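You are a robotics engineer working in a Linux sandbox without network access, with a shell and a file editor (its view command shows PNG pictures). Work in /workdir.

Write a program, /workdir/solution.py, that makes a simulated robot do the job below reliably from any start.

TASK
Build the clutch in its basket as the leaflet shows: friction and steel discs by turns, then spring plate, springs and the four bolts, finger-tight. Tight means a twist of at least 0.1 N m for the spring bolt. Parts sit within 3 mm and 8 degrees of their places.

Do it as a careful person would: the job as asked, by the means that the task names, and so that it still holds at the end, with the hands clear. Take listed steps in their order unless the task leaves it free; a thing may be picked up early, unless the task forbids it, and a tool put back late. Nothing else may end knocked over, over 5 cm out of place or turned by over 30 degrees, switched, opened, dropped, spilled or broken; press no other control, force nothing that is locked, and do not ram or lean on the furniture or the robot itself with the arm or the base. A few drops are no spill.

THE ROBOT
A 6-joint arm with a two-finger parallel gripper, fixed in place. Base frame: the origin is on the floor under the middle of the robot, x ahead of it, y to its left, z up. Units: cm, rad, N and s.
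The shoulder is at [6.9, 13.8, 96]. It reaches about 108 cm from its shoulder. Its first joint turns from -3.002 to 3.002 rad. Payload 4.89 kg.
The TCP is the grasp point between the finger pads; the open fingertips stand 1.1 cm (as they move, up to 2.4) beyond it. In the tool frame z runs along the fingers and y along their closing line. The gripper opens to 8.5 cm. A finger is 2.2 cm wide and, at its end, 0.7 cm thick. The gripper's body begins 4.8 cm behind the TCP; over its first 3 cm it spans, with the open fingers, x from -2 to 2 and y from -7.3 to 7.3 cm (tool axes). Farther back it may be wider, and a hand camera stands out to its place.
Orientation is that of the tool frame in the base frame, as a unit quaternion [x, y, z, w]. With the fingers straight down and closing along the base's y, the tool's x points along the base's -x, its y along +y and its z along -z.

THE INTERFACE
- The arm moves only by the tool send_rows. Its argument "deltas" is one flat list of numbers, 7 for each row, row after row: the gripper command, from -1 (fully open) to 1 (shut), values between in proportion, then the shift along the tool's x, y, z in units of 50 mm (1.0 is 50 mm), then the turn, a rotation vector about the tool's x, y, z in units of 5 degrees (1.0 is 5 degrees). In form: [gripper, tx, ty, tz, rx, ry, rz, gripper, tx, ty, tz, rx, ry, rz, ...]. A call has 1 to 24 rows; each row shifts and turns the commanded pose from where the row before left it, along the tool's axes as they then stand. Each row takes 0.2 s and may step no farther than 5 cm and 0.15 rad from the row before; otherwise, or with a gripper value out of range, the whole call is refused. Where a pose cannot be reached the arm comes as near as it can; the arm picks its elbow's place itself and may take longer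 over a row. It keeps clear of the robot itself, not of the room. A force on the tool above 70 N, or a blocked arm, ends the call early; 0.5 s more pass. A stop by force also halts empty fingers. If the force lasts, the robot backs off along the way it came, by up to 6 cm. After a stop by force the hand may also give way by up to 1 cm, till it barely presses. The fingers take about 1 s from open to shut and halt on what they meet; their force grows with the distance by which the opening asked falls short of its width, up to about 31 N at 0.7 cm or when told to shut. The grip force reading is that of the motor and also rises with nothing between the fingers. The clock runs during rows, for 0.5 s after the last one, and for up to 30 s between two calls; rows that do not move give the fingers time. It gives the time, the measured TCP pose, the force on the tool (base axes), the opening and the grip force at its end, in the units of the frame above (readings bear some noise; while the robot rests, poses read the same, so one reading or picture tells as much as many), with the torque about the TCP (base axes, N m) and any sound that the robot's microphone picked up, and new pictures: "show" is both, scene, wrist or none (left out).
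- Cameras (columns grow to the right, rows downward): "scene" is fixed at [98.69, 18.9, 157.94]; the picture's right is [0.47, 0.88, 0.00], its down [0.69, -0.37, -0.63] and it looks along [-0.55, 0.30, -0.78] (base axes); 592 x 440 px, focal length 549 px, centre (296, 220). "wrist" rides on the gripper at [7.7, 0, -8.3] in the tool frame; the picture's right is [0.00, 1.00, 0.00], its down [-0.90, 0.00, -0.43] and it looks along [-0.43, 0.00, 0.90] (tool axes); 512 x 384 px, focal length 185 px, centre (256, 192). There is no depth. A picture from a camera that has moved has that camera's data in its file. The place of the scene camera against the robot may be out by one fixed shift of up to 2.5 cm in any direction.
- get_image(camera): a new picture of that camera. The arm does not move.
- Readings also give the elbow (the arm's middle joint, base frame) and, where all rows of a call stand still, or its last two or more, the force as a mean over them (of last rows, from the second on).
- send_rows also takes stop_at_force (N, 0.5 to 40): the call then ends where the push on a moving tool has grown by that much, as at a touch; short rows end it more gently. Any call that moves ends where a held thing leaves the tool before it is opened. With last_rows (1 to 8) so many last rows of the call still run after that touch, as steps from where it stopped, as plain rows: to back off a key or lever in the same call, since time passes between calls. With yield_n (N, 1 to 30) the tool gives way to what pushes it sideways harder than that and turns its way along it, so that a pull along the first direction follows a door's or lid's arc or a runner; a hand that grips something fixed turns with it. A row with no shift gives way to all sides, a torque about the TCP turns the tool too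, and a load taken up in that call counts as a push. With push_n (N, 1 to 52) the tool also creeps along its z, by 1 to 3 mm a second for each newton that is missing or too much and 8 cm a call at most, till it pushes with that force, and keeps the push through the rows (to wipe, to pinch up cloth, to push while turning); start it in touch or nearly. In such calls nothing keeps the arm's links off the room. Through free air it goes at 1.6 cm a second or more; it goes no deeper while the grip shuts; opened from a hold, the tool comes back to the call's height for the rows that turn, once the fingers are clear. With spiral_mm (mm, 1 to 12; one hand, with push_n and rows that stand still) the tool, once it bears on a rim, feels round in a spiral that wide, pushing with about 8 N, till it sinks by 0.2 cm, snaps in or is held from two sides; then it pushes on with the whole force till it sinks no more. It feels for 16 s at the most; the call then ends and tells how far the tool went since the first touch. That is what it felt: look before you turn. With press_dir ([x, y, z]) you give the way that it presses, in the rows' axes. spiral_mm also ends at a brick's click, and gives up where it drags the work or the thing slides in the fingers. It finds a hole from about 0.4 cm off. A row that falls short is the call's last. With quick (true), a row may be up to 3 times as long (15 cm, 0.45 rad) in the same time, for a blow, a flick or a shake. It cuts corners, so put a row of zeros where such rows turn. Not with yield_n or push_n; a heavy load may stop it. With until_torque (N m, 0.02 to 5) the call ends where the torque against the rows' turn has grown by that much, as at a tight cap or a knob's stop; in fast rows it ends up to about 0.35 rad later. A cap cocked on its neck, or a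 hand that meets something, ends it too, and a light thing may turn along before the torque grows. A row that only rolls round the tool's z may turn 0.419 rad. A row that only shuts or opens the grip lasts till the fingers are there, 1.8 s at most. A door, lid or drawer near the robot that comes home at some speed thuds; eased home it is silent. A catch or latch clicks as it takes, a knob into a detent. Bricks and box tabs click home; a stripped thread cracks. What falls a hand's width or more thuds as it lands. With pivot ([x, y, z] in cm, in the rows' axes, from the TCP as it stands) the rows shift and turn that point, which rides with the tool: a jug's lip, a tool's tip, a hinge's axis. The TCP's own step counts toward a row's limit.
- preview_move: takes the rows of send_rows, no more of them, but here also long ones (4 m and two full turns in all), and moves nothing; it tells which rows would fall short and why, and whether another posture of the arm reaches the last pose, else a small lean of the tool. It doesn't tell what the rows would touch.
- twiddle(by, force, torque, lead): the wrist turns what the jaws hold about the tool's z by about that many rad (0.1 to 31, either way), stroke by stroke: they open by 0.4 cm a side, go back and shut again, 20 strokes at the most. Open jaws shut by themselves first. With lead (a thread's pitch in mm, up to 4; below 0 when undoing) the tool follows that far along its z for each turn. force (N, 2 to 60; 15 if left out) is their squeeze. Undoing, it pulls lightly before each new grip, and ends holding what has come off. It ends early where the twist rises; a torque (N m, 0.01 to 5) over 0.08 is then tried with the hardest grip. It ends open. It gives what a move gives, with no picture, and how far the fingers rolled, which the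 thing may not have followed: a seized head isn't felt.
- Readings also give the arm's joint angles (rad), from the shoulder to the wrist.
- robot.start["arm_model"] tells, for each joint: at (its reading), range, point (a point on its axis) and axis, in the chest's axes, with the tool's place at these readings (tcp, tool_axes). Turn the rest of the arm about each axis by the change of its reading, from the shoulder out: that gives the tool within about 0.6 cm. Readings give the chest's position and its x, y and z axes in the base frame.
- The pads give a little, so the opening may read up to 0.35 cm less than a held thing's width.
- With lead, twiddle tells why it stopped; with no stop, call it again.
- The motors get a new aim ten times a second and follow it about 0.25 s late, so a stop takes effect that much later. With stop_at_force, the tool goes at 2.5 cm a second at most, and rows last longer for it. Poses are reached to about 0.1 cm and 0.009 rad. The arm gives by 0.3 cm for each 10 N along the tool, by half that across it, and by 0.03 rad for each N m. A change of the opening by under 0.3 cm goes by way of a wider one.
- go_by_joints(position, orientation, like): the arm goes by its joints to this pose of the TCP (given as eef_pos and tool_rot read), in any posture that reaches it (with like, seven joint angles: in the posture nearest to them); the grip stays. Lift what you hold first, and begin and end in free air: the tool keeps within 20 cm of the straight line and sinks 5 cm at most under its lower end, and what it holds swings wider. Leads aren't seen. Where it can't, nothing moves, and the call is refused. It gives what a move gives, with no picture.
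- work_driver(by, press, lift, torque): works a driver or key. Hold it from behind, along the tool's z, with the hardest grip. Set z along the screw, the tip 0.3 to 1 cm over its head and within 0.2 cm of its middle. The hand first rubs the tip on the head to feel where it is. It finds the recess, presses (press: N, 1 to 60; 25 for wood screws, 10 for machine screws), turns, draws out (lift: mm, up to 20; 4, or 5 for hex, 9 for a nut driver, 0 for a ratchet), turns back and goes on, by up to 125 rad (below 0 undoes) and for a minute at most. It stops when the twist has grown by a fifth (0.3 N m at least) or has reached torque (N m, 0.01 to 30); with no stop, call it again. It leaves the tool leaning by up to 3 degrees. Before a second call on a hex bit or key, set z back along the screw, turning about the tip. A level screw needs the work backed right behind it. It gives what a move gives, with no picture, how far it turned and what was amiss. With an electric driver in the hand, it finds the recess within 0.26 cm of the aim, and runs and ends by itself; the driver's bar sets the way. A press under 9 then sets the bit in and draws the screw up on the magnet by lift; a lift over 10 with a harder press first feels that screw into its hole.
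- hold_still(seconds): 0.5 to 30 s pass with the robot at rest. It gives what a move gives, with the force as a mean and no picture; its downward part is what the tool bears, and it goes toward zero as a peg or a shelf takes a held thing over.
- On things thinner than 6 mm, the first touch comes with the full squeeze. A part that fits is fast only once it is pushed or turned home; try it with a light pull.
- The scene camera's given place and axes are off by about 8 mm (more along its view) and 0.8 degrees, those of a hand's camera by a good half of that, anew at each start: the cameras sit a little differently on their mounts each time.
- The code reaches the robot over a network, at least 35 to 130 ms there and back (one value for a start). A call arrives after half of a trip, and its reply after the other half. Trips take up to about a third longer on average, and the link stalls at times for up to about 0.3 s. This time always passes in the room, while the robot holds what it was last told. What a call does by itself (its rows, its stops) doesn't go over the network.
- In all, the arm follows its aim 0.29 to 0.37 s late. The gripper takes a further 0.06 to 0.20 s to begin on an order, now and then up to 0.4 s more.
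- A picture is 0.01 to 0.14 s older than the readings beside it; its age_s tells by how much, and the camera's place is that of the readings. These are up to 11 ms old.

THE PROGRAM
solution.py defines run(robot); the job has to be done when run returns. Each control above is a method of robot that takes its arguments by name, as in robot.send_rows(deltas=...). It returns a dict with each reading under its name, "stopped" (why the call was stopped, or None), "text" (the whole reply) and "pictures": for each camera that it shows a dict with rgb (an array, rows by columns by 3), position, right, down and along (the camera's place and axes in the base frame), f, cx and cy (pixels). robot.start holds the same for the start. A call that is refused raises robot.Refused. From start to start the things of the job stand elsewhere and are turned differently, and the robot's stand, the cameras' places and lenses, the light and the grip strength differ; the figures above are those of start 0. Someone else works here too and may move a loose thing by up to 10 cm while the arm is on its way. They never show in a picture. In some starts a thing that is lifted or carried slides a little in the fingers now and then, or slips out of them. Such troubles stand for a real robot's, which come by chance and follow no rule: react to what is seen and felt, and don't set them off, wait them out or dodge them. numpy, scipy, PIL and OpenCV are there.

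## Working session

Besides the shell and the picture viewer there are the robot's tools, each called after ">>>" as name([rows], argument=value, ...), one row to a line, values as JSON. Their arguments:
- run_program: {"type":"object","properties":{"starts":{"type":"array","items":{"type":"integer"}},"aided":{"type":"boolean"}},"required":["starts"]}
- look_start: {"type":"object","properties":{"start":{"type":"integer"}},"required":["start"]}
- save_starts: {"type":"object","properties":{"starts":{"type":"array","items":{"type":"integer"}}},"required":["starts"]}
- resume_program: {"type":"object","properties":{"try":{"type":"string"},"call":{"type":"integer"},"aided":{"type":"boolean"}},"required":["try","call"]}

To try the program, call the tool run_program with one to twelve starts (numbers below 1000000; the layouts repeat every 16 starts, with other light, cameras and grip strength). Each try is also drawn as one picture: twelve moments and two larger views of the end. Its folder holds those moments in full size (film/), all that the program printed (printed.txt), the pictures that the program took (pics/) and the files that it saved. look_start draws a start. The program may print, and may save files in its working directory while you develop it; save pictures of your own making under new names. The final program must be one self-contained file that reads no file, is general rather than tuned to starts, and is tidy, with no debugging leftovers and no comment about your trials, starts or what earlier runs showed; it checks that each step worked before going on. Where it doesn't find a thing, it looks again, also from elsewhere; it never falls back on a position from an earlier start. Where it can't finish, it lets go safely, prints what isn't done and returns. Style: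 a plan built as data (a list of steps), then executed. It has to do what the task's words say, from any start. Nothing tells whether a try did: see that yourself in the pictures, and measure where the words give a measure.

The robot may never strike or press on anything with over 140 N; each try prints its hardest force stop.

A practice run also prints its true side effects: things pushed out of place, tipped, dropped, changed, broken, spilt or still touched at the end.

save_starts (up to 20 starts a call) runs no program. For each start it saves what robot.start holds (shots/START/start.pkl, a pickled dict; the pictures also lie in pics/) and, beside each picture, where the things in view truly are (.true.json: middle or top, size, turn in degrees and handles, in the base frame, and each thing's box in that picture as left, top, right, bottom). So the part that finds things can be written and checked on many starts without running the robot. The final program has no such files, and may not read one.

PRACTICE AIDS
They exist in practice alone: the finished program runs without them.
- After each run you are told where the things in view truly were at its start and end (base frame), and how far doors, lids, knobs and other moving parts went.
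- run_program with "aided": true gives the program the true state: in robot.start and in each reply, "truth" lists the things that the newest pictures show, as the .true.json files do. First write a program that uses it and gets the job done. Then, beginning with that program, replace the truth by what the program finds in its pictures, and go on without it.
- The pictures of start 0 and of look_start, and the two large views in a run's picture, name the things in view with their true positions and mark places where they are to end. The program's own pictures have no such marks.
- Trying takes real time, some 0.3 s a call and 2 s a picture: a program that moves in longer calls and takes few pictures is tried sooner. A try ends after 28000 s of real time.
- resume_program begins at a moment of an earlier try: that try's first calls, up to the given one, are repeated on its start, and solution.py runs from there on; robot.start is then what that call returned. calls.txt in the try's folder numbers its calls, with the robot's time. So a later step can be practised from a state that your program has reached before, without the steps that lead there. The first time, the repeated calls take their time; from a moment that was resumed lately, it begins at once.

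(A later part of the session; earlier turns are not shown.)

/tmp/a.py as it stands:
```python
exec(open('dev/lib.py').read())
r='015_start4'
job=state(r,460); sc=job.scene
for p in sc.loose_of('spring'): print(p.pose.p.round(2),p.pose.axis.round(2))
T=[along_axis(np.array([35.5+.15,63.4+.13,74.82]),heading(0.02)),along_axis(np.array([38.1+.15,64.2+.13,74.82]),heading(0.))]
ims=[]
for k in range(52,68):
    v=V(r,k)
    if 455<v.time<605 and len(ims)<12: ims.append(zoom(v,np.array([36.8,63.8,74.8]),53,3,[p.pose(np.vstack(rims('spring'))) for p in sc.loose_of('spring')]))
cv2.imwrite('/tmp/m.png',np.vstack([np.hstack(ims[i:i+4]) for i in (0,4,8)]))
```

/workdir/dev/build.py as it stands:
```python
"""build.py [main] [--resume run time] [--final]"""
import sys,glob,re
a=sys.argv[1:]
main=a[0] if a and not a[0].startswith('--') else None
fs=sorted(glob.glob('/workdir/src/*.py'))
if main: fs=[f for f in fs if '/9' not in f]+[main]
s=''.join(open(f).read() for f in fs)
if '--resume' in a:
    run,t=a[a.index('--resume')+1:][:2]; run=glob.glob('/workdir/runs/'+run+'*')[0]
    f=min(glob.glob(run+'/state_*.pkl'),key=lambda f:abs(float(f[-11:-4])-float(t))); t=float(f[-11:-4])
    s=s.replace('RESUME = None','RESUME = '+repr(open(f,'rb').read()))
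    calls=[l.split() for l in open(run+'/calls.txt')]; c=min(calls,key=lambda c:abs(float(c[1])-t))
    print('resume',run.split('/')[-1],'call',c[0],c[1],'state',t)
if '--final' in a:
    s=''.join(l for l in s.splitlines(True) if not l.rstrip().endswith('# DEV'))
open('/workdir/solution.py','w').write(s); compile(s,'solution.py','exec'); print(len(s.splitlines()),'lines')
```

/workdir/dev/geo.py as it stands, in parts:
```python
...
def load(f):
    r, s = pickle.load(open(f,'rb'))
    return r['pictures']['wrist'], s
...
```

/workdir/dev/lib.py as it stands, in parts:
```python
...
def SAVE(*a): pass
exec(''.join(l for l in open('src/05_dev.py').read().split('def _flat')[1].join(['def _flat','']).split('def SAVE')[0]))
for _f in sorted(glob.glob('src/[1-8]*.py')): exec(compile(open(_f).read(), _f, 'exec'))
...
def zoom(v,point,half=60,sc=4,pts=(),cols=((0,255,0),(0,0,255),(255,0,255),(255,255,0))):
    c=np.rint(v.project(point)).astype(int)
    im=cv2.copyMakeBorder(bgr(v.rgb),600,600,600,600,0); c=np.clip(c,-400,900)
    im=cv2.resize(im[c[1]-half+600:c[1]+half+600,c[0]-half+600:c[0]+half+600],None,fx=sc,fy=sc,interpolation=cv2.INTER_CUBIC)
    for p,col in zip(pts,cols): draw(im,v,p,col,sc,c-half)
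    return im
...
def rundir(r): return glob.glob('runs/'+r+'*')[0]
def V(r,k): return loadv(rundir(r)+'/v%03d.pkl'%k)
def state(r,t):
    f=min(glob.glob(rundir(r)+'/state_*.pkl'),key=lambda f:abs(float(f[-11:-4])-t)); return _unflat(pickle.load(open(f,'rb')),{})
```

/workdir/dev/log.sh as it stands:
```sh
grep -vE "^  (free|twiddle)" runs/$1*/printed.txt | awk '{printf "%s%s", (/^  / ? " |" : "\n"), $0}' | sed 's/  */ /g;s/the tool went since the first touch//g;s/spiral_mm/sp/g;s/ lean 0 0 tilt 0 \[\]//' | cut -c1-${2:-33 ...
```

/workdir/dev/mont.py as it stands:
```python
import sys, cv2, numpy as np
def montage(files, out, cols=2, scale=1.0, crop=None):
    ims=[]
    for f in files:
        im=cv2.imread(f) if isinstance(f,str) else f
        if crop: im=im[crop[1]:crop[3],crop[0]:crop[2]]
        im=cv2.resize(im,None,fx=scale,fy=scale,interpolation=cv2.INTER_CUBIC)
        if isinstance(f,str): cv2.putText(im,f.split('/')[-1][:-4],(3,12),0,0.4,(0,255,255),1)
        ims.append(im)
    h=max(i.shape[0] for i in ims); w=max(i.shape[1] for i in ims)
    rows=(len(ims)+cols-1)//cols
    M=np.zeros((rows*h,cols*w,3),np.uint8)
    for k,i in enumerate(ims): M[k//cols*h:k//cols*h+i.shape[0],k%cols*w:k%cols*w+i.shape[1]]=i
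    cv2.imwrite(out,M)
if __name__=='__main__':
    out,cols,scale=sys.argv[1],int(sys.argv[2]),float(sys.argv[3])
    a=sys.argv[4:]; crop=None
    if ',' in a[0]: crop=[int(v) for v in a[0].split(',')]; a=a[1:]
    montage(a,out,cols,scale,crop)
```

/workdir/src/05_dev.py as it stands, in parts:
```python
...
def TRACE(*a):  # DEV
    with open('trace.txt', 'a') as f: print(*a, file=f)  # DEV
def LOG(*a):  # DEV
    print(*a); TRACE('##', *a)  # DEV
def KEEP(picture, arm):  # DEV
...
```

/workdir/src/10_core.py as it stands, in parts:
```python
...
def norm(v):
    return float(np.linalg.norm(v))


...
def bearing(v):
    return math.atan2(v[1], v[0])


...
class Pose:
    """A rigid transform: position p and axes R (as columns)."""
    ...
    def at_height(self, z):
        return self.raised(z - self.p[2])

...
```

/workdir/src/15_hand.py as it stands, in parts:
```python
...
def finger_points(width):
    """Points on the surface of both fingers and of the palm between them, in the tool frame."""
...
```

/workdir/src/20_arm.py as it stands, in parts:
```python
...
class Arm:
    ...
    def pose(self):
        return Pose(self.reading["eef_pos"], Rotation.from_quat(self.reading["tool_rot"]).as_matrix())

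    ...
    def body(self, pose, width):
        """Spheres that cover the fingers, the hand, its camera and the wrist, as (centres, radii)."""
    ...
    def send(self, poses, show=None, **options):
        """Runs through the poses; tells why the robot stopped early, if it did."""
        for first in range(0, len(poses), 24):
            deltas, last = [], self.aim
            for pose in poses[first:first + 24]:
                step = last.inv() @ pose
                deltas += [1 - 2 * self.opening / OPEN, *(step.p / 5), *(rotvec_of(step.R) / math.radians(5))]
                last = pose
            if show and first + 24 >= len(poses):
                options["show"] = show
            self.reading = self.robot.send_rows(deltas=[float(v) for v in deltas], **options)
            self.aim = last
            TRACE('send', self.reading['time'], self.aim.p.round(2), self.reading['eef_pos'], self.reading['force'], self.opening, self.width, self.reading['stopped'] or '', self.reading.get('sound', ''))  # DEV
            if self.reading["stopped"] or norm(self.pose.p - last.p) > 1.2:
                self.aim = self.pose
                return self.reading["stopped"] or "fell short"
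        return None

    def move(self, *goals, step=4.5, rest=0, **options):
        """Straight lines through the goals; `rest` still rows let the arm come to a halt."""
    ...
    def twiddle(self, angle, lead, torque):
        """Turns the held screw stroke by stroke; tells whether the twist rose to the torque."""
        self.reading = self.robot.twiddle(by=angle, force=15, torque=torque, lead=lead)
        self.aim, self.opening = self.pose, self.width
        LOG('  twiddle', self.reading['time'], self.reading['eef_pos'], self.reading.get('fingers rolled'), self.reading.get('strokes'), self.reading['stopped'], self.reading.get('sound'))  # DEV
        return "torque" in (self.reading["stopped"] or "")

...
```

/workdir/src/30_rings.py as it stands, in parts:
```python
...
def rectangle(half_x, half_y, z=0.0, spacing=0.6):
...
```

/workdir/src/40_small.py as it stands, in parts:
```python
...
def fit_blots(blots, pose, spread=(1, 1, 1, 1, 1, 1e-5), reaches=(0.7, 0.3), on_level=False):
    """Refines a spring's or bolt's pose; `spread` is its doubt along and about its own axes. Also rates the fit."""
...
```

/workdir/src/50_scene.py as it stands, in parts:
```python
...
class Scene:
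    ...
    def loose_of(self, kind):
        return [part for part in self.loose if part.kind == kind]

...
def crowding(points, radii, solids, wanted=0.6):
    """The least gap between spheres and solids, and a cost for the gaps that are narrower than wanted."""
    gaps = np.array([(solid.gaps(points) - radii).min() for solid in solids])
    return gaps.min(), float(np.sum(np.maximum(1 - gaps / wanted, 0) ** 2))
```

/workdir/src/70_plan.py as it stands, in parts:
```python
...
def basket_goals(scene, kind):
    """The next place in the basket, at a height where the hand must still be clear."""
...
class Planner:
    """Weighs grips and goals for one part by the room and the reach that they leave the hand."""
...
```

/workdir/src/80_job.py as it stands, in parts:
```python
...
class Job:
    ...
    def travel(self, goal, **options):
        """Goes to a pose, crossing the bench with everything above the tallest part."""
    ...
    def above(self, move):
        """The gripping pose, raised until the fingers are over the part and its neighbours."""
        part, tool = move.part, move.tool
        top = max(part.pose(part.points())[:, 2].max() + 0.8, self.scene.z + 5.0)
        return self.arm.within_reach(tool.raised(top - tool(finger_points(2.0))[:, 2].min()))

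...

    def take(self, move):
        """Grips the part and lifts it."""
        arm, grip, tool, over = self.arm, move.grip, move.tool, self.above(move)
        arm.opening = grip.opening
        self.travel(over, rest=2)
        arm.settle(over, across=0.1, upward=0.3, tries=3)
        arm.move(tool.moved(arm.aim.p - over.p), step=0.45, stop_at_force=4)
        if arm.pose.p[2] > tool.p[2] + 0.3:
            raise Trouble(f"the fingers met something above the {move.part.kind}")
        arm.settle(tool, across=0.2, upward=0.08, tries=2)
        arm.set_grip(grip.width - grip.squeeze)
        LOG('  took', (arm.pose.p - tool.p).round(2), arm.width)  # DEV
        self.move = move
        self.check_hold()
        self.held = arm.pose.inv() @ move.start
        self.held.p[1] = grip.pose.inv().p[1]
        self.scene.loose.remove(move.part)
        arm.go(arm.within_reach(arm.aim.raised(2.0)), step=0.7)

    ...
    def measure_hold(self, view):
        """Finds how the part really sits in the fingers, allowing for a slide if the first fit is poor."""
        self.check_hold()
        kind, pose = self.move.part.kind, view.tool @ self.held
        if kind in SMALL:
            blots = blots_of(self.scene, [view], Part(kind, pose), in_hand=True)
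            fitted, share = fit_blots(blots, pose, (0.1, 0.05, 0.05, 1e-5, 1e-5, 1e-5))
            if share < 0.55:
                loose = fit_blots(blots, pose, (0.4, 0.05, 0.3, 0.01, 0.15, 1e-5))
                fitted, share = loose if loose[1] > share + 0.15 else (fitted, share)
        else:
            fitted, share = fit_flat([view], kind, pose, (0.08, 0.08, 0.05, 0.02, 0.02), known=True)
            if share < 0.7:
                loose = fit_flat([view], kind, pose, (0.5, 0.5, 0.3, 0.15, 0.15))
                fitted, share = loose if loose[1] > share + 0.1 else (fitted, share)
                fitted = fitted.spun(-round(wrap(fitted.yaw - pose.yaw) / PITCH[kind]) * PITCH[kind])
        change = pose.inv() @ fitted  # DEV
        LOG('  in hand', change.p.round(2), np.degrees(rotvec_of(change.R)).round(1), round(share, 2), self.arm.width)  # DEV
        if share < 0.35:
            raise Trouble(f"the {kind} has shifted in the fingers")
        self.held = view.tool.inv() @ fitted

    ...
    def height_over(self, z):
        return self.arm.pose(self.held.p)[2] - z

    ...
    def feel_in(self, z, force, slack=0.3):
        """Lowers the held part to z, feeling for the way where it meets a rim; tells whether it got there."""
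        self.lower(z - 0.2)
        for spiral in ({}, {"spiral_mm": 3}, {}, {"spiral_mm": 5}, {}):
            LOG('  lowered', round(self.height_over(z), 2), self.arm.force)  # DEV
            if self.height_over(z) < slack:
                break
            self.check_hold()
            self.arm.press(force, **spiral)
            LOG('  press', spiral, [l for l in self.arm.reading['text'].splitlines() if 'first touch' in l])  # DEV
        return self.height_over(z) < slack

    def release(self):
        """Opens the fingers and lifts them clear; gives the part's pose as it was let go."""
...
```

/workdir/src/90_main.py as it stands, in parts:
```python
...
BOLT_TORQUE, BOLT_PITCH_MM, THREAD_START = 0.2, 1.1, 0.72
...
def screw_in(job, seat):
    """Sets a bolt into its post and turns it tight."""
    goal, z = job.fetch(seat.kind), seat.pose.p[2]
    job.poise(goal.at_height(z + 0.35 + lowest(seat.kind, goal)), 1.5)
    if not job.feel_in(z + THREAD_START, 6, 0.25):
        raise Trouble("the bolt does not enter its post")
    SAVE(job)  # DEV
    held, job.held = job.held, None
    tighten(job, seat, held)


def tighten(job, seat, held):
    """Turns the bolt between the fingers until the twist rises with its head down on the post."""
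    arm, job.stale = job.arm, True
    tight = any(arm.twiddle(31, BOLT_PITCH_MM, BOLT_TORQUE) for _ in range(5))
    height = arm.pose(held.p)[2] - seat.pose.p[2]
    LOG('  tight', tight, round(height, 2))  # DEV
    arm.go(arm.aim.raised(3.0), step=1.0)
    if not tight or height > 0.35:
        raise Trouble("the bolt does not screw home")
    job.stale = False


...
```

View /tmp/m.png

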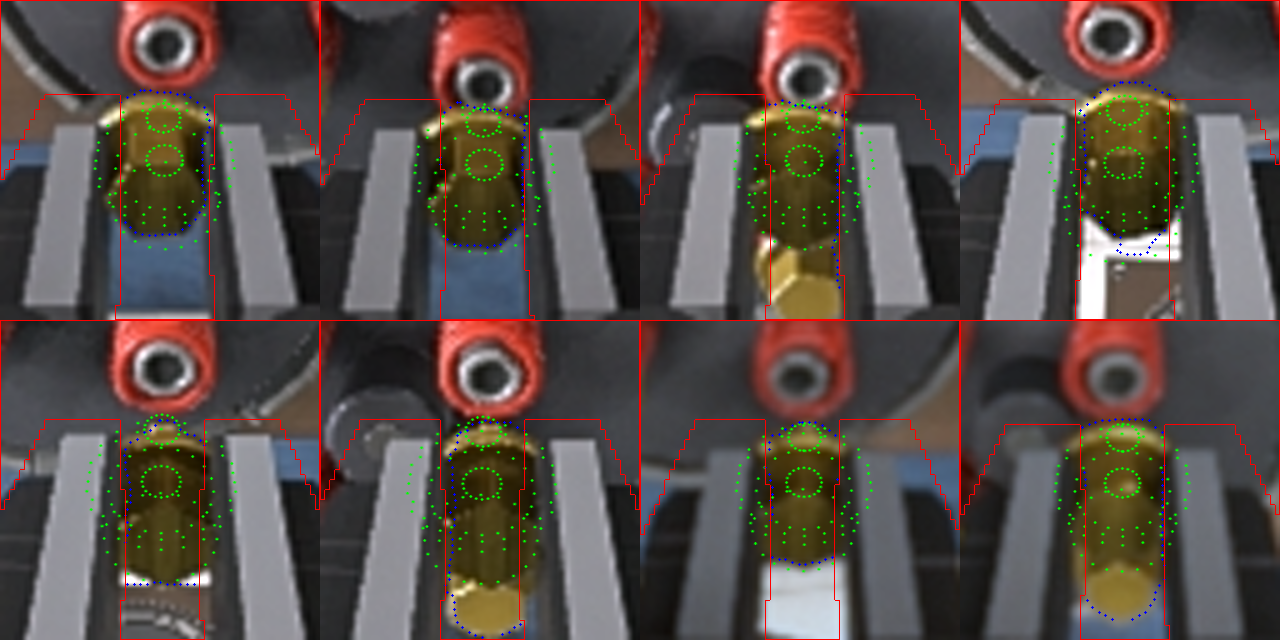

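```bash
cd /workdir && sed -i 's/range(52,68)/(56,57,58,60,61,63,64,65)/; s/for i in (0,4,8)/for i in (0,4)/' /tmp/a.py && python3 /tmp/a.py
```

```text
[38.23 64.21 74.81] [ 0.03 -1.    0.  ]
[35.79 63.49 75.39] [ 0.12 -0.88  0.45]
```

View /tmp/m.png

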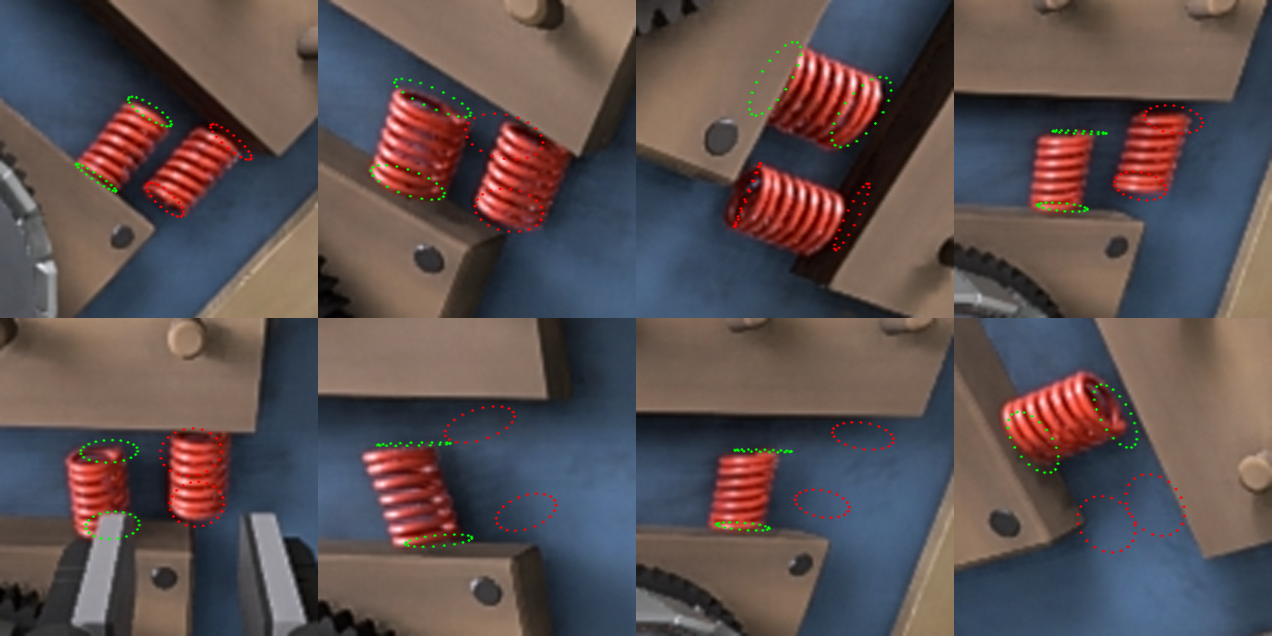

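```bash
cd /workdir && cat > dev/ed.py <<'E'
def sub(f,a,b,n=1):
    f='/workdir/src/'+f; s=open(f).read(); assert s.count(a)>=1,(f,a); open(f,'w').write(s.replace(a,b,n))
E
python3 - <<'E'
exec(open('dev/ed.py').read())
sub('05_dev.py',"print(*a); TRACE('##', *a)","TRACE('##', *a)")
sub('80_job.py','''            fitted, share = fit_blots(blots, pose, (0.1, 0.05, 0.05, 1e-5, 1e-5, 1e-5))
            if share < 0.55:
                loose = fit_blots(blots, pose, (0.4, 0.05, 0.3, 0.01, 0.15, 1e-5))
''','''            sideways = 0.05 if kind == "spring" else 1e-5
            fitted, share = fit_blots(blots, pose, (0.1, sideways, 0.05, 1e-5, 1e-5, 1e-5))
            if share < 0.55:
                loose = fit_blots(blots, pose, (0.4, sideways, 0.3, 1e-5, 0.15, 1e-5))
''')
sub('80_job.py','''        return self.height_over(z) < slack

''','''        return self.height_over(z) < slack + 0.08

''')
sub('80_job.py','''        arm.opening = grip.opening
        self.travel(over, rest=2)
''','''        solids = self.scene.solids(move.part)
        arm.opening = next(opening for opening in grip.opening + np.array([0.8, 0.4, 0.0]) if opening == grip.opening
                           or crowding(*arm.body(tool, opening), solids)[0] > min(0.3, self.room(move) - 0.03))
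        self.travel(over, rest=2)
''')
sub('80_job.py','''    def take(self, move):''','''    def room(self, move):
        return crowding(*self.arm.body(move.tool, move.grip.opening), self.scene.solids(move.part))[0]

    def take(self, move):''')
sub('90_main.py','job.feel_in(z + THREAD_START, 6, 0.25)','job.feel_in(z + THREAD_START, 6, 0.06)')
sub('90_main.py','''    tight = any(arm.twiddle(31, BOLT_PITCH_MM, BOLT_TORQUE) for _ in range(5))
''','''    stops = (arm.twiddle(31, BOLT_PITCH_MM, BOLT_TORQUE) for _ in range(5))
    tight = "torque" in next(filter(None, stops), "")
''')
sub('90_main.py','height > 0.35','height > 0.4')
sub('20_arm.py','''tells whether the twist rose to the torque."""''','''tells why it stopped early, if it did."""''')
sub('20_arm.py','''return "torque" in (self.reading["stopped"] or "")''','''return self.reading["stopped"]''')
s=open('src/80_job.py').read()
a=s.index('    def room(self, move):'); b=s.index('        self.travel(over, rest=2)')
s=s[:a]+'''    def widest_opening(self, move):
        """The fingers open wider than the grip needs where that brings them no nearer to anything else."""
        openings, solids = move.grip.opening + np.array([0.0, 0.4, 0.8]), self.scene.solids(move.part)
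        gaps = np.array([crowding(*self.arm.body(move.tool, opening), solids)[0] for opening in openings])
        return float(openings[gaps > min(0.3, gaps[0] - 0.03)].max())

    def take(self, move):
        """Grips the part and lifts it."""
        arm, grip, tool, over = self.arm, move.grip, move.tool, self.above(move)
        arm.opening = self.widest_opening(move)
'''+s[b:]
open('src/80_job.py','w').write(s)
E
sed -i 's#grep -vE "^  (free|twiddle)" runs/$1\*/printed.txt#grep "^\#\#" runs/$1*/trace.txt | cut -c4- | grep -vE "^  (free|twiddle)"#' dev/log.sh; cat dev/log.sh; python3 dev/build.py
```

```text
grep "^##" runs/$1*/trace.txt | cut -c4- | grep -vE "^  (free|twiddle)" | awk '{printf "%s%s", (/^  / ? " |" : "\n"), $0}' | sed 's/  */ /g;s/the tool went since the first touch//g;s/spiral_mm/sp/g;s/ lean 0 0 tilt 0 \[\]//' | cut -c1-${2:-330}
1976 lines
```

>>> run_program(starts=[32,33,35,39,40,42])

```text
start 32: the program ran to its end; ended at 1481 s after 510 calls; force stops 0; side effects: none; picture: runs/016_start32/film.png
truly, at the start (base frame, cm): friction disc middle [24.8, 49.2, 75.5], turned 0.0 degrees; toothed steel disc middle [62.5, 47.8, 75.5], turned 10.0 degrees; friction disc middle [10.4, 49.1, 75.5], turned 22.0 degrees; toothed steel disc middle [76.8, 48.6, 75.5], turned 24.0 degrees; friction disc middle [24.7, 63.6, 75.5], turned 44.0 degrees; toothed steel disc middle [61.6, 62.1, 75.5], turned 38.0 degrees; friction disc middle [10.3, 63.5, 75.5], turned 66.0 degrees; spring plate middle [72.2, 65.7, 76.4], turned -76.0 degrees; clutch spring middle [28.8, 47.8, 76.9], turned 132.0 degrees; clutch spring middle [43.6, 52.1, 75.2], turned -164.0 degrees; clutch spring middle [45.3, 47.9, 77.1], turned 0.0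 degrees; clutch spring middle [47.1, 52.1, 75.2], turned 164.0 degrees; spring bolt middle [36.1, 42.9, 75.8], turned 0.0 degrees; spring bolt middle [33.0, 38.6, 75.1], turned 26.0 degrees; spring bolt middle [45.3, 42.9, 75.8], turned 0.0 degrees; spring bolt middle [49.9, 42.9, 75.8], turned 0.0 degrees
truly, at the end (base frame, cm): friction disc middle [43.0, 63.0, 79.0], turned -180.0 degrees; friction disc middle [43.0, 63.0, 78.5], turned -60.0 degrees; friction disc middle [43.1, 63.0, 77.5], turned 120.0 degrees; friction disc middle [43.1, 63.0, 78.0], turned -120.0 degrees; spring plate middle [43.0, 63.0, 80.2], turned -90.0 degrees; clutch spring middle [44.9, 61.1, 80.9], turned 176.0 degrees; clutch spring middle [44.9, 64.9, 80.9], turned 155.0 degrees; clutch spring middle [41.2, 61.1, 80.9], turned -45.0 degrees; clutch spring middle [41.2, 64.7, 80.9], turned -153.0 degrees; spring bolt middle [36.3, 42.9, 75.8], turned 0.0 degrees; spring bolt middle [33.0, 38.6, 75.1], turned 26.0 degrees; spring bolt middle [45.4, 63.1, 80.5], turned -122.0 degrees; spring bolt middle [50.1, 42.9, 75.8], turned 0.0 degrees; disc board middle [69.2, 55.4, 74.7], turned 3.0 degrees; clutch leaflet middle [49.1, 87.7, 87.3], turned -11.0 degrees; bolt holder middle [43.2, 45.5, 75.4], turned 0.0 degrees
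friction disc (layer 1): the fingers met something above the friction
friction disc (layer 1): the fingers met something above the friction
friction disc (layer 1): the fingers met something above the friction
friction disc (layer 1): the fingers met something above the friction
friction disc (layer 1): the fingers met something above the friction
friction disc (layer 1): the fingers met something above the friction
spring 1: the fingers met something above the spring
spring 1: the fingers met something above the spring
spring 1: the fingers met something above the spring
spring 1: the fingers met something above the spring
spring 4: the spring is not held as it should be
spring 4: the spring is not where it was
bolt 1: the bolt does not screw home
bolt 1: no bolt can be taken
bolt 1: no bolt can be taken
bolt 1: no bolt can be taken
bolt 1: no bolt can be taken
bolt 1: no bolt can be taken
bolt 1: no bolt can be taken
Not done: bolt 1, bolt 2, bolt 3, bolt 4

start 33: the program ran to its end; ended at 1914 s after 410 calls; force stops 0; side effects: none; picture: runs/016_start33/film.png
truly, at the start (base frame, cm): friction disc middle [44.8, 33.9, 75.5], turned -45.0 degrees; toothed steel disc middle [71.9, 4.9, 75.5], turned -36.0 degrees; friction disc middle [34.6, 44.1, 75.5], turned -23.0 degrees; toothed steel disc middle [82.5, -4.9, 75.5], turned -22.0 degrees; friction disc middle [55.0, 44.0, 75.5], turned -1.0 degrees; toothed steel disc middle [81.6, 15.5, 75.5], turned -8.0 degrees; friction disc middle [44.9, 54.2, 75.5], turned 21.0 degrees; spring plate middle [83.8, 6.6, 76.6], turned 97.0 degrees; clutch spring middle [58.3, 32.2, 75.2], turned -13.0 degrees; clutch spring middle [63.1, 25.1, 75.2], turned -11.0 degrees; clutch spring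 middle [65.8, 22.9, 75.2], turned 50.0 degrees; clutch spring middle [70.9, 23.4, 77.2], turned -115.0 degrees; spring bolt middle [47.5, 18.8, 75.1], turned 122.0 degrees; spring bolt middle [55.6, 19.2, 75.8], turned -45.0 degrees; spring bolt middle [54.3, 12.2, 75.1], turned 4.0 degrees; spring bolt middle [58.5, 10.0, 75.1], turned 175.0 degrees
truly, at the end (base frame, cm): friction disc middle [71.4, 31.8, 79.0], turned -105.0 degrees; friction disc middle [71.4, 31.7, 77.5], turned 75.0 degrees; spring plate middle [71.4, 31.8, 80.2], turned 45.0 degrees; clutch spring middle [71.4, 29.2, 80.9], turned 50.0 degrees; clutch spring middle [68.7, 31.8, 80.9], turned -57.0 degrees; clutch spring middle [71.5, 34.5, 80.9], turned 85.0 degrees; clutch spring middle [73.9, 31.8, 80.9], turned 171.0 degrees; spring bolt middle [68.8, 31.8, 82.1], turned 115.0 degrees; spring bolt middle [74.0, 31.8, 82.2], turned -46.0 degrees; spring bolt middle [71.4, 29.2, 82.2], turned 78.0 degrees; spring bolt middle [71.4, 34.4, 82.2], turned 164.0 degrees; bolt holder middle [59.0, 19.4, 75.4], turned -45.0 degrees; disc board middle [82.1, 5.3, 74.7], turned -43.0 degrees; clutch leaflet middle [90.8, 46.5, 87.3], turned -44.0 degrees; disc board middle [44.8, 44.1, 74.7], turned -45.0 degrees
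friction disc (layer 3): the friction sits askew in the fingers
friction disc (layer 3): the friction sits askew in the fingers
spring 4: the spring is not where it was
The clutch is built.

start 35: the program ran to its end; ended at 1492 s after 357 calls; force stops 0; side effects: none; picture: runs/016_start35/film.png
truly, at the start (base frame, cm): friction disc middle [49.0, 36.5, 75.5], turned -48.0 degrees; toothed steel disc middle [77.0, 11.4, 75.5], turned -37.0 degrees; friction disc middle [39.2, 47.2, 75.5], turned -26.0 degrees; toothed steel disc middle [87.1, 1.6, 75.5], turned -31.0 degrees; friction disc middle [59.6, 46.2, 75.5], turned -4.0 degrees; toothed steel disc middle [86.9, 21.8, 75.5], turned -9.0 degrees; friction disc middle [49.9, 56.9, 75.5], turned 18.0 degrees; spring plate middle [96.1, 3.4, 76.3], turned 170.0 degrees; clutch spring middle [59.4, 29.6, 77.1], turned -45.0 degrees; clutch spring middle [63.9, 31.6, 75.2], turned 167.0 degrees; clutch spring middle [67.1, 21.3, 77.1], turned 47.0 degrees; clutch spring middle [75.7, 14.5, 76.8], turned 37.0 degrees; spring bolt middle [55.9, 26.0, 75.8], turned -45.0 degrees; spring bolt middle [59.1, 22.8, 75.8], turned -45.0 degrees; spring bolt middle [62.4, 19.5, 75.8], turned -45.0 degrees; spring bolt middle [70.5, 3.2, 75.1], turned -64.0 degrees
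truly, at the end (base frame, cm): friction disc middle [75.0, 35.3, 79.0], turned -106.0 degrees; spring plate middle [75.0, 35.4, 80.2], turned -135.0 degrees; clutch spring middle [72.3, 35.4, 80.9], turned -83.0 degrees; clutch spring middle [77.5, 35.4, 80.9], turned 124.0 degrees; clutch spring middle [75.0, 37.9, 80.9], turned 36.0 degrees; clutch spring middle [75.0, 32.8, 80.9], turned 87.0 degrees; spring bolt middle [72.4, 35.4, 82.1], turned 103.0 degrees; spring bolt middle [75.0, 38.0, 82.2], turned -42.0 degrees; spring bolt middle [77.6, 35.4, 82.2], turned -47.0 degrees; spring bolt middle [75.0, 32.8, 82.2], turned -75.0 degrees; clutch leaflet middle [94.8, 47.3, 87.3], turned -32.0 degrees; bolt holder middle [62.4, 23.1, 75.4], turned -45.0 degrees; disc board middle [87.1, 11.6, 74.7], turned -44.0 degrees; disc board middle [48.9, 46.6, 74.7], turned -49.0 degrees
friction disc (layer 1): the arm was stopped: stopped in row 9: the held thing left the tool; the commanded pose is now the measured one
friction disc (layer 5): the arm was stopped: stopped in row 14: the held thing left the tool; the commanded pose is now the measured one
friction disc (layer 5): the friction is not where it was
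The clutch is built.

start 39: the program ran to its end; ended at 2043 s after 557 calls; force stops 0; side effects: none; picture: runs/016_start39/film.png
truly, at the start (base frame, cm): friction disc middle [18.1, 61.1, 75.5], turned 1.0 degrees; toothed steel disc middle [57.7, 61.1, 75.5], turned 10.0 degrees; friction disc middle [3.7, 60.8, 75.5], turned 23.0 degrees; toothed steel disc middle [72.1, 62.0, 75.5], turned 24.0 degrees; friction disc middle [17.7, 75.5, 75.5], turned 45.0 degrees; toothed steel disc middle [56.9, 75.5, 75.5], turned 38.0 degrees; friction disc middle [3.3, 75.2, 75.5], turned 67.0 degrees; spring plate middle [65.2, 73.7, 76.6], turned -14.0 degrees; clutch spring middle [22.0, 59.4, 76.9], turned 6.0 degrees; clutch spring middle [38.3, 68.0, 75.2], turned -93.0 degrees; clutch spring middle [41.9, 69.0, 74.8], turned 178.0 degrees; clutch spring middle [48.1, 71.4, 74.8], turned -93.0 degrees; spring bolt middle [31.1, 52.3, 75.1], turned 126.0 degrees; spring bolt middle [35.7, 57.9, 75.8], turned 0.0 degrees; spring bolt middle [35.5, 53.6, 75.1], turned -46.0 degrees; spring bolt middle [44.9, 57.9, 75.8], turned 0.0 degrees
truly, at the end (base frame, cm): friction disc middle [38.0, 78.0, 79.0], turned -180.0 degrees; friction disc middle [37.9, 78.0, 78.5], turned -60.0 degrees; friction disc middle [38.0, 78.0, 77.5], turned 120.0 degrees; friction disc middle [38.0, 78.1, 78.0], turned -120.0 degrees; spring plate middle [38.0, 77.9, 80.2], turned 0.0 degrees; clutch spring middle [36.1, 79.8, 80.9], turned 57.0 degrees; clutch spring middle [39.8, 79.9, 80.9], turned -134.0 degrees; clutch spring middle [36.1, 76.1, 80.9], turned -94.0 degrees; clutch spring middle [39.9, 76.1, 80.9], turned 141.0 degrees; spring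 bolt middle [36.2, 79.8, 82.2], turned 123.0 degrees; spring bolt middle [39.8, 79.8, 82.2], turned 1.0 degrees; spring bolt middle [39.8, 76.2, 82.2], turned -124.0 degrees; spring bolt middle [36.2, 76.2, 82.1], turned -160.0 degrees; bolt holder middle [37.9, 60.5, 75.4], turned 0.0 degrees; clutch leaflet middle [46.0, 99.7, 87.3], turned 4.0 degrees; disc board middle [64.5, 68.7, 74.7], turned 3.0 degrees
bolt 2: the bolt does not screw home
bolt 2: the bolt does not screw home
bolt 3: the fingers met something above the bolt
bolt 3: the fingers met something above the bolt
bolt 3: the bolt does not screw home
bolt 4: the fingers met something above the bolt
bolt 4: the fingers met something above the bolt
The clutch is built.

start 40: the program ran to its end; ended at 1720 s after 405 calls; force stops 0; side effects: none; picture: runs/016_start40/film.png
truly, at the start (base frame, cm): friction disc middle [19.5, 48.3, 75.5], turned -2.0 degrees; toothed steel disc middle [58.1, 48.6, 75.5], turned 8.0 degrees; friction disc middle [5.1, 48.7, 75.5], turned 20.0 degrees; toothed steel disc middle [72.5, 48.7, 75.5], turned 22.0 degrees; friction disc middle [19.9, 62.7, 75.5], turned 42.0 degrees; toothed steel disc middle [57.9, 63.0, 75.5], turned 36.0 degrees; friction disc middle [5.5, 63.1, 75.5], turned 64.0 degrees; spring plate middle [75.1, 65.3, 76.4], turned -91.0 degrees; clutch spring middle [24.6, 53.3, 75.8], turned 24.0 degrees; clutch spring middle [33.3, 56.8, 77.2], turned -145.0 degrees; clutch spring middle [40.3, 53.9, 74.8], turned 179.0 degrees; clutch spring middle [51.6, 56.2, 75.8], turned -96.0 degrees; spring bolt middle [32.7, 41.8, 75.8], turned -1.0 degrees; spring bolt middle [37.3, 41.7, 75.8], turned -1.0 degrees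; spring bolt middle [41.9, 41.6, 75.8], turned -1.0 degrees; spring bolt middle [46.5, 41.5, 75.8], turned -1.0 degrees
truly, at the end (base frame, cm): friction disc middle [38.0, 63.0, 79.0], turned -60.0 degrees; spring plate middle [38.1, 63.0, 80.2], turned -90.0 degrees; clutch spring middle [36.2, 61.2, 80.9], turned -16.0 degrees; clutch spring middle [39.8, 61.1, 80.9], turned 40.0 degrees; clutch spring middle [36.3, 64.9, 80.9], turned -45.0 degrees; spring bolt middle [36.2, 61.1, 82.1], turned -34.0 degrees; spring bolt middle [39.9, 64.8, 82.2], turned 163.0 degrees; spring bolt middle [36.2, 64.8, 82.2], turned -10.0 degrees; spring bolt middle [42.0, 50.5, 74.8], turned -27.0 degrees; disc board middle [12.5, 55.7, 74.7], turned -2.0 degrees; bolt holder middle [39.7, 44.3, 75.4], turned -1.0 degrees
friction disc (layer 5): the arm was stopped: stopped in row 3: the held thing left the tool; the commanded pose is now the measured one
friction disc (layer 7): the arm was stopped: stopped in row 3: the held thing left the tool; the commanded pose is now the measured one
bolt 4: no bolt can be taken
bolt 4: the bolt does not screw home
bolt 4: no bolt can be taken
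bolt 4: no bolt can be taken
bolt 4: no bolt can be taken
bolt 4: no bolt can be taken
bolt 4: no bolt can be taken
Not done: bolt 4

start 42: the program ran to its end; ended at 1581 s after 383 calls; force stops 0; side effects: none; picture: runs/016_start42/film.png
truly, at the start (base frame, cm): friction disc middle [24.1, 54.2, 75.5], turned 0.0 degrees; toothed steel disc middle [62.6, 60.7, 75.5], turned 6.0 degrees; friction disc middle [9.7, 54.2, 75.5], turned 22.0 degrees; toothed steel disc middle [77.0, 60.3, 75.5], turned 20.0 degrees; friction disc middle [24.1, 68.6, 75.5], turned 44.0 degrees; toothed steel disc middle [63.0, 75.1, 75.5], turned 34.0 degrees; friction disc middle [9.7, 68.6, 75.5], turned 66.0 degrees; spring plate middle [71.1, 75.7, 76.6], turned 78.0 degrees; clutch spring middle [27.4, 54.1, 76.8], turned 21.0 degrees; clutch spring middle [39.4, 63.2, 75.2], turned -151.0 degrees; clutch spring middle [48.0, 64.3, 75.2], turned 87.0 degrees; clutch spring middle [53.9, 60.3, 74.8], turned 87.0 degrees; spring bolt middle [36.6, 46.6, 75.1], turned -14.0 degrees; spring bolt middle [40.7, 52.9, 75.8], turned 0.0 degrees; spring bolt middle [44.7, 48.0, 75.1], turned 164.0 degrees; spring bolt middle [56.3, 50.1, 75.1], turned -76.0 degrees
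truly, at the end (base frame, cm): friction disc middle [43.1, 72.9, 79.0], turned -60.0 degrees; spring plate middle [43.0, 73.0, 80.2], turned 89.0 degrees; clutch spring middle [41.2, 71.0, 80.9], turned 57.0 degrees; clutch spring middle [44.9, 74.7, 80.9], turned 169.0 degrees; clutch spring middle [41.2, 74.8, 80.9], turned 135.0 degrees; clutch spring middle [44.9, 71.1, 80.9], turned -63.0 degrees; spring bolt middle [44.9, 71.1, 82.2], turned -82.0 degrees; spring bolt middle [44.9, 74.8, 82.2], turned 2.0 degrees; spring bolt middle [41.2, 74.8, 82.2], turned 123.0 degrees; spring bolt middle [41.2, 71.1, 82.1], turned -118.0 degrees; clutch leaflet middle [32.2, 93.5, 87.3], turned 3.0 degrees; bolt holder middle [43.0, 55.5, 75.4], turned 0.0 degrees; disc board middle [70.0, 67.7, 74.7], turned -1.0 degrees; disc board middle [16.9, 61.4, 74.7], turned 0.0 degrees
friction disc (layer 5): the arm was stopped: stopped in row 8: the held thing left the tool; the commanded pose is now the measured one
spring 1: the arm was stopped: fell short
The clutch is built.
```

```bash
cd /workdir; sh dev/log.sh 016_start32 250 | grep -v "^plan.* basket [0-9.]* w [0-9.]* | refit[^|]*$" | head -48; grep -B3 "trouble: the fingers met" runs/016_start32/trace.txt | grep -E "^send" | cut -c1-100
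```

```text
basket [43.23 62.88 73.92] -0.06 0.86 bench 73.94 fix [-0.63 -0.29 -0.25]
stock {'friction': 4, 'steel': 3, 'plate': 1, 'spring': 4, 'bolt': 4}
plan 62.3 friction [-18.4 0.6 1.7] basket 1.5 w 1.95
trouble: the fingers met something above the friction
plan 75.5 friction [-18.4 0.6 1.7] basket 1.5 w 1.95
trouble: the fingers met something above the friction | looks 0.0 35
search 107.2 {'friction': 4, 'steel': 3, 'plate': 1, 'spring': 4, 'bolt': 4}
plan 138.1 friction [-18.4 0.6 1.7] basket 1.5 w 1.95
trouble: the fingers met something above the friction | looks 0.0 35
search 177.2 {'friction': 4, 'steel': 3, 'plate': 1, 'spring': 4, 'bolt': 4}
plan 206.4 friction [-18.4 0.6 1.7] basket 1.5 w 1.95
trouble: the fingers met something above the friction | looks 0.0 35
search 239.3 {'friction': 4, 'steel': 3, 'plate': 1, 'spring': 4, 'bolt': 4}
plan 269.0 friction [-18.4 0.6 1.7] basket 1.5 w 1.95
trouble: the fingers met something above the friction | looks 0.0 35
search 308.2 {'friction': 4, 'steel': 3, 'plate': 1, 'spring': 4, 'bolt': 4}
plan 333.0 friction [-18.4 0.6 1.7] basket 1.5 w 1.95
trouble: the fingers met something above the friction | looks 0.0 35
search 364.6 {'friction': 4, 'steel': 3, 'plate': 1, 'spring': 4, 'bolt': 4}
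plan 389.5 friction [-18.4 0.6 1.7] basket 1.5 w 1.95 | took [-0.08 -0.03 -0.04] 1.95 | in hand [ 0.19 -0.2 -0.14] [ 0.1 -1.8 -3.1] 0.92 1.91 | looks 0.63 35 | stack 0.21
plan 424.7 steel [18.5 -0.8 1.6] basket 0.5 w 1.42 | took [-0.06 -0.2 0.05] 1.44 | in hand [-0.16 0.21 0.01] [-0. 0.3 1.5] 0.91 1.44 | looks 1.0 34 | stack -0.04
plan 460.5 friction [-32.8 0.5 1.7] basket 0.7 w 1.22 | took [ 0.08 -0.08 0.06] 1.24 | in hand [-0.07 0.11 0.06] [ 0.2 -0.1 2.2] 0.97 1.24 | looks 0.67 36 | stack -0.03
plan 500.3 steel [ 19.4 -15.2 1.6] basket 0.5 w 1.42 | took [-0.05 0.02 0.04] 1.39 | in hand [ 0.2 -0.16 0.02] [-0. 0.3 0.1] 0.95 1.39 | looks 1.0 36 | stack 0.28 | stack 0.13
plan 542.4 friction [-32.6 -13.9 1.7] basket 0.3 w 1.95 | took [ 0.12 -0.13 0.03] 1.95 | in hand [ 0.2 -0.19 0.05] [ 0. -0. 1.9] 0.97 1.95 | looks 0.86 36 | stack 0.19
plan 576.1 steel [ 33.8 -14.3 1.6] basket 0.6 w 1.42 | took [-0.06 0.02 0.08] 1.48 | in hand [ 0.15 -0.06 -0.1 ] [ 0.3 -2.7 1.6] 0.93 1.48 | looks 1.0 36 | stack 0.11
plan 604.0 friction [-18.2 -13.8 1.7] basket 0.7 w 1.22 lean 0 0 tilt 0 ['spring']
plan 604.0 spring [-14.2 -15.2 2.9] rest 10.0 w 1.65 | refit spring [ 0.02 0.02 -0.06] tilt 0 0.0 share 0.76 1.03
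plan 612.0 spring [-14.2 -15.2 2.9] rest 10.0 w 1.65 | took [-0. -0.07 -0.06] 1.7 | in hand [-0.03 0.18 -0.13] [ 0. 0. -0.] 0.55 1.7
plan 638.2 friction [-18.2 -13.8 1.7] basket 0.7 w 1.22 | took [-0.07 -0.03 -0.05] 1.24 | in hand [-0.14 0.2 -0.01] [-0.1 -0.1 0.8] 0.97 1.24 | looks 0.75 36 | stack 0.04
plan 668.7 plate [29.3 2.8 1.9] basket 1.5 w 2.2 lean 8 0 tilt 0 [] | refit plate [ 0.01 -0.02 0.02] tilt 8 7.9 share 0.8 0.95
plan 675.2 plate [29.3 2.8 1.9] basket 1.5 w 2.2 lean 8 0 tilt 0 [] | took [-0.06 0.02 -0.01] 2.2 | in hand [-0.11 0.15 -0.03] [0.1 0.3 0.7] 0.89 2.2 | lowered 2.96 [ 0.1 -0.1 -0.5] | press {} [] | lowered 2.95 [-0.4 -1. 5.9] | press {'sp': 3} [': [-
plan 717.4 spring [ 0.6 -10.9 1.2] basket 0.2 w 1.65
trouble: the fingers met something above the spring
plan 733.5 spring [ 0.6 -10.9 1.3] basket 0.2 w 1.65
trouble: the fingers met something above the spring | looks 0.0 36
search 772.6 {'friction': 0, 'steel': 0, 'plate': 0, 'spring': 4, 'bolt': 4}
plan 810.5 spring [ 0.6 -10.9 1.3] basket 0.4 w 1.65
trouble: the fingers met something above the spring | looks 0.0 36
search 843.9 {'friction': 0, 'steel': 0, 'plate': 0, 'spring': 4, 'bolt': 4}
plan 878.8 spring [ 0.6 -10.9 1.2] basket 0.2 w 1.65
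trouble: the fingers met something above the spring | looks 0.0 36
search 917.7 {'friction': 0, 'steel': 0, 'plate': 0, 'spring': 4, 'bolt': 4}
plan 954.1 spring [ 0.6 -10.9 1.2] basket 0.3 w 1.65 | took [-0.11 -0.06 -0. ] 1.64 | in hand [-0.15 0.16 -0.09] [0. 0. 0.] 0.64 1.64 | lowered 2.27 [-0.9 0.4 -0.2] | press {} [] | lowered 1.75 [-3.5 -0.2 0.9] | press {'sp': 3} [': [-0.05, -0.01, -0.
plan 999.5 spring [ 4.6 -10.8 1.2] basket 0.1 w 1.65 | took [-0.08 -0.02 -0.04] 1.58 | in hand [-0.01 0.04 -0.08] [ 0. 0. -0.] 0.87 1.58 | lowered -0.12 [-0.1 0.2 -0.1] | looks 1.0 36
plan 1029.9 spring [ 2.3 -15.1 3.1] basket 0.1 w 1.65 | took [-0.02 0.03 0.02] 1.69 | in hand [-0.24 0.18 0.01] [-0. 0. -0.] 0.71 1.69 | lowered -0.0 [-0.7 1.1 -0.1] | looks 1.0 36
plan 1059.0 spring [-18.4 -1.7 1.9] basket 0.1 w 1.65 | took [-0.09 0.03 0.06] 0.0
trouble: the spring is not held as it should be
send 64.3 [25.8  58.61 81.33] [25.84, 58.66, 81.43] [0.5, -0.2, -1.2] 2.65 2.68  
send 67.0 [25.8  58.61 77.39] [26.1, 58.61, 77.78] [0.3, -0.3, 0.8] 2.65 2.68 stopped in row 9: the 
send 77.4 [25.79 58.61 81.33] [25.84, 58.68, 81.35] [0.2, -0.4, -0.5] 2.65 2.68  
send 80.0 [25.79 58.61 77.39] [25.98, 58.73, 77.76] [0.0, 0.6, 0.7] 2.65 2.68 stopped in row 9: the 
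send 140.0 [25.8  58.61 81.33] [25.76, 58.66, 81.28] [0.6, -0.3, 0.2] 2.65 2.61  
send 142.7 [25.8  58.61 77.39] [25.73, 58.46, 77.78] [1.4, -0.3, 1.1] 2.65 2.61 stopped in row 9: th
send 209.4 [25.72 58.62 81.26] [25.87, 58.71, 81.47] [0.7, 0.3, -0.1] 2.65 2.65  
send 211.9 [25.72 58.62 77.31] [25.82, 58.65, 77.77] [0.9, 0.3, 2.0] 2.65 2.65  
send 270.9 [25.81 58.61 81.33] [25.8, 58.53, 81.5] [0.6, 0.4, -0.3] 2.65 2.65  
send 273.5 [25.81 58.61 77.39] [25.87, 58.56, 77.77] [0.3, -0.4, 1.3] 2.65 2.65 stopped in row 9: th
send 334.7 [25.81 58.64 81.33] [25.8, 58.6, 81.25] [-0.6, 0.0, -0.4] 2.65 2.66  
send 337.3 [25.81 58.64 77.39] [25.84, 58.64, 77.77] [-0.6, 0.1, 0.6] 2.65 2.66 stopped in row 9: th
send 719.1 [43.82 51.97 81.33] [43.85, 52.05, 81.4] [-0.3, -0.4, -0.2] 2.55 2.61  
send 721.7 [43.82 51.97 77.59] [43.84, 52.06, 78.26] [-0.9, 0.3, -0.3] 2.55 2.61 stopped in row 9: t
send 735.3 [43.84 51.98 81.33] [43.85, 52.01, 81.19] [0.1, 0.4, -0.4] 2.55 2.59  
send 737.7 [43.84 51.98 77.6 ] [43.95, 52.07, 78.27] [-0.1, 0.2, 0.7] 2.55 2.59 stopped in row 9: th
send 814.8 [43.76 51.9  81.36] [43.85, 51.96, 81.24] [-0.1, -0.5, 0.6] 2.9499999999999997 2.95  
send 817.2 [43.76 51.9  77.62] [43.93, 52.05, 78.24] [0.3, 0.2, 1.3] 2.9499999999999997 2.95 stopped
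send 880.7 [43.81 51.99 81.33] [43.83, 52.0, 81.45] [0.3, 0.5, -0.1] 2.9499999999999997 2.98  
send 883.3 [43.81 51.99 77.59] [43.97, 52.05, 78.23] [0.0, -0.8, 0.8] 2.9499999999999997 2.98 stoppe
```

```bash
cd /workdir && grep -E "^box" runs/016_start*/trace.txt | sed 's/runs.016_//;s/.trace.txt//' | cut -c1-100; cat > /tmp/a.py <<'E'
exec(open('dev/lib.py').read())
for r,t,kind,at in [('016_start32',70,'friction',[24.9,63.5]),('016_start32',730,'spring',[43.8,52])]:
    job=state(r,t); sc=job.scene
    part=min(sc.loose_of(kind),key=lambda p:norm(p.pose.p[:2]-at))
    m=Planner(job.arm,sc,part).move(basket_goals(sc,kind))
    print(part.pose.p.round(2),m.tool.p.round(2),round(math.degrees(bearing(m.tool.R[:,0]))),m.cost)
    pts,rad=job.arm.body(m.tool,m.grip.opening)
    print([(s.pose.p.round(1).tolist(),s.a,round(g,2)) for s in sc.solids(part) for g in [(s.gaps(pts)-rad).min()] if g<0.6])
E
python3 /tmp/a.py
```

```text
start32:box (14.5, 14.5, 0.0, 0.6) 1.46 [17.78 56.25 73.92] 0.5
start32:box (14.5, 14.5, 0.0, 0.6) 1.33 [69.44 55.29 73.92] 3.5
start32:box (8.8, 5.0, 0.0, 1.9) 1.25 [43.2  45.39 73.92] -0.0
start33:box (14.5, 14.5, 0.0, 0.6) 1.41 [81.99  5.26 73.96] 47.3
start33:box (14.5, 14.5, 0.0, 0.6) 1.38 [44.8  43.95 73.96] 44.9
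start33:box (8.8, 5.0, 0.0, 1.9) 1.26 [59.01 19.39 73.96] 135.0
start35:box (14.5, 14.5, 0.0, 0.6) 1.38 [49.43 46.84 74.07] 42.4
start35:box (14.5, 14.5, 0.0, 0.6) 1.26 [87.14 11.75 74.07] 46.4
start35:box (8.8, 5.0, 0.0, 1.9) 1.24 [62.61 23.14 74.07] 135.0
start39:box (14.5, 14.5, 0.0, 0.6) 1.41 [10.73 68.   74.01] 1.3
start39:box (14.5, 14.5, 0.0, 0.6) 1.33 [64.46 68.58 74.01] 3.3
start39:box (8.8, 5.0, 0.0, 1.9) 1.43 [37.99 60.36 74.01] -0.0
start40:box (14.5, 14.5, 0.0, 0.6) 1.42 [12.61 55.83 74.06] 88.4
start40:box (14.5, 14.5, 0.0, 0.6) 1.32 [65.23 56.03 74.06] 0.8
start40:box (8.8, 5.0, 0.0, 1.9) 1.35 [39.72 44.47 74.06] -1.2
start42:box (14.5, 14.5, 0.0, 0.6) 1.43 [16.96 61.27 73.97] 0.0
start42:box (14.5, 14.5, 0.0, 0.6) 1.36 [70.02 67.6  73.97] 88.7
start42:box (8.8, 5.0, 0.0, 1.9) 1.38 [43.05 55.36 73.97] 0.1
[24.85 63.49 75.62] [25.8  58.61 77.39] -169 1.521081941115541
[([17.8, 56.2, 73.9], 14.5, np.float64(0.48)), ([27.8, 56.3, 73.9], 0.35, np.float64(0.15))]
[43.82 51.97 75.16] [43.82 51.97 77.59] -92 0.21745320067191612
[([43.2, 45.4, 73.9], 8.8, np.float64(0.42)), ([47.3, 51.9, 75.2], 0.0, np.float64(0.5))]
```

```bash
cd /workdir && grep -E "^picture" runs/016_start32/trace.txt | awk '($3>60 && $3<64)||($3>712 && $3<720)' | tr '\n' ' '; grep -A8 "plan 717" runs/016_start32/trace.txt | cut -c1-260; cat > /tmp/a.py <<'E'
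exec(open('dev/lib.py').read())
r='016_start32'; vs=[f for f in sorted(glob.glob(rundir(r)+'/v*.pkl'))]
ims=[]
for t,at in [(62.3,[25.8,58.6,75.4]),(717.4,[43.8,52,75.9])]:
    job=state(r,t); sc=job.scene
    k=min(range(len(vs)),key=lambda k:abs(pickle.load(open(vs[k],'rb'))['time']-t))
    for kk in (k-1,k):
        v=V(r,kk); vv=V(r,k)
        tool=vv.tool.at_height(at[2]+2.38)
        tips=finger_points(2.6); tips=tool(tips[tips[:,2]>2.3])
        edges=[sc.holders[0](rectangle(8.8,5,1.9,0.3)[0])]+[(b@Pose([x+dx,0,0]))(rectangle(0.35,14,1.4,0.3)[0]) for b in sc.boards for x in (-7.2,7.2) for dx in (-2.8,2.8)]
        ims.append(zoom(v,np.array(at),80,3,[np.vstack(edges),tips]))
cv2.imwrite('/tmp/m.png',np.vstack([np.hstack(ims[:2]),np.hstack(ims[2:])]))
E
python3 /tmp/a.py
```

```text
picture 9 62.3 picture 104 714.7 picture 105 717.4 ## plan 717.4 spring [  0.6 -10.9   1.2] basket 0.2 w 1.65 lean 0 0 tilt 0 []
send 719.1 [43.82 51.97 81.33] [43.85, 52.05, 81.4] [-0.3, -0.4, -0.2] 2.55 2.61  
settled 0 [-0.035 -0.076 -0.065]
send 721.7 [43.82 51.97 77.59] [43.84, 52.06, 78.26] [-0.9, 0.3, -0.3] 2.55 2.61 stopped in row 9: the force on the tool changed by as much as was asked; the commanded pose now lies on the row's line, as far along as the tool got 
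## trouble: the fingers met something above the spring
send 722.8 [43.84 52.06 78.26] [43.84, 52.06, 78.26] [0.7, -0.2, 0.5] 3.3099999999999996 3.27  
send 724.1 [43.84 52.06 80.26] [43.9, 52.12, 80.09] [0.0, 0.5, -0.4] 3.3099999999999996 3.27  
send 725.4 [43.84 52.06 87.22] [43.74, 51.95, 87.07] [-1.0, 0.0, -0.3] 3.3099999999999996 3.27  
## plan 725.4 spring [  0.6 -10.9   1.2] basket 0.2 w 1.65 lean 0 0 tilt 0 []
```

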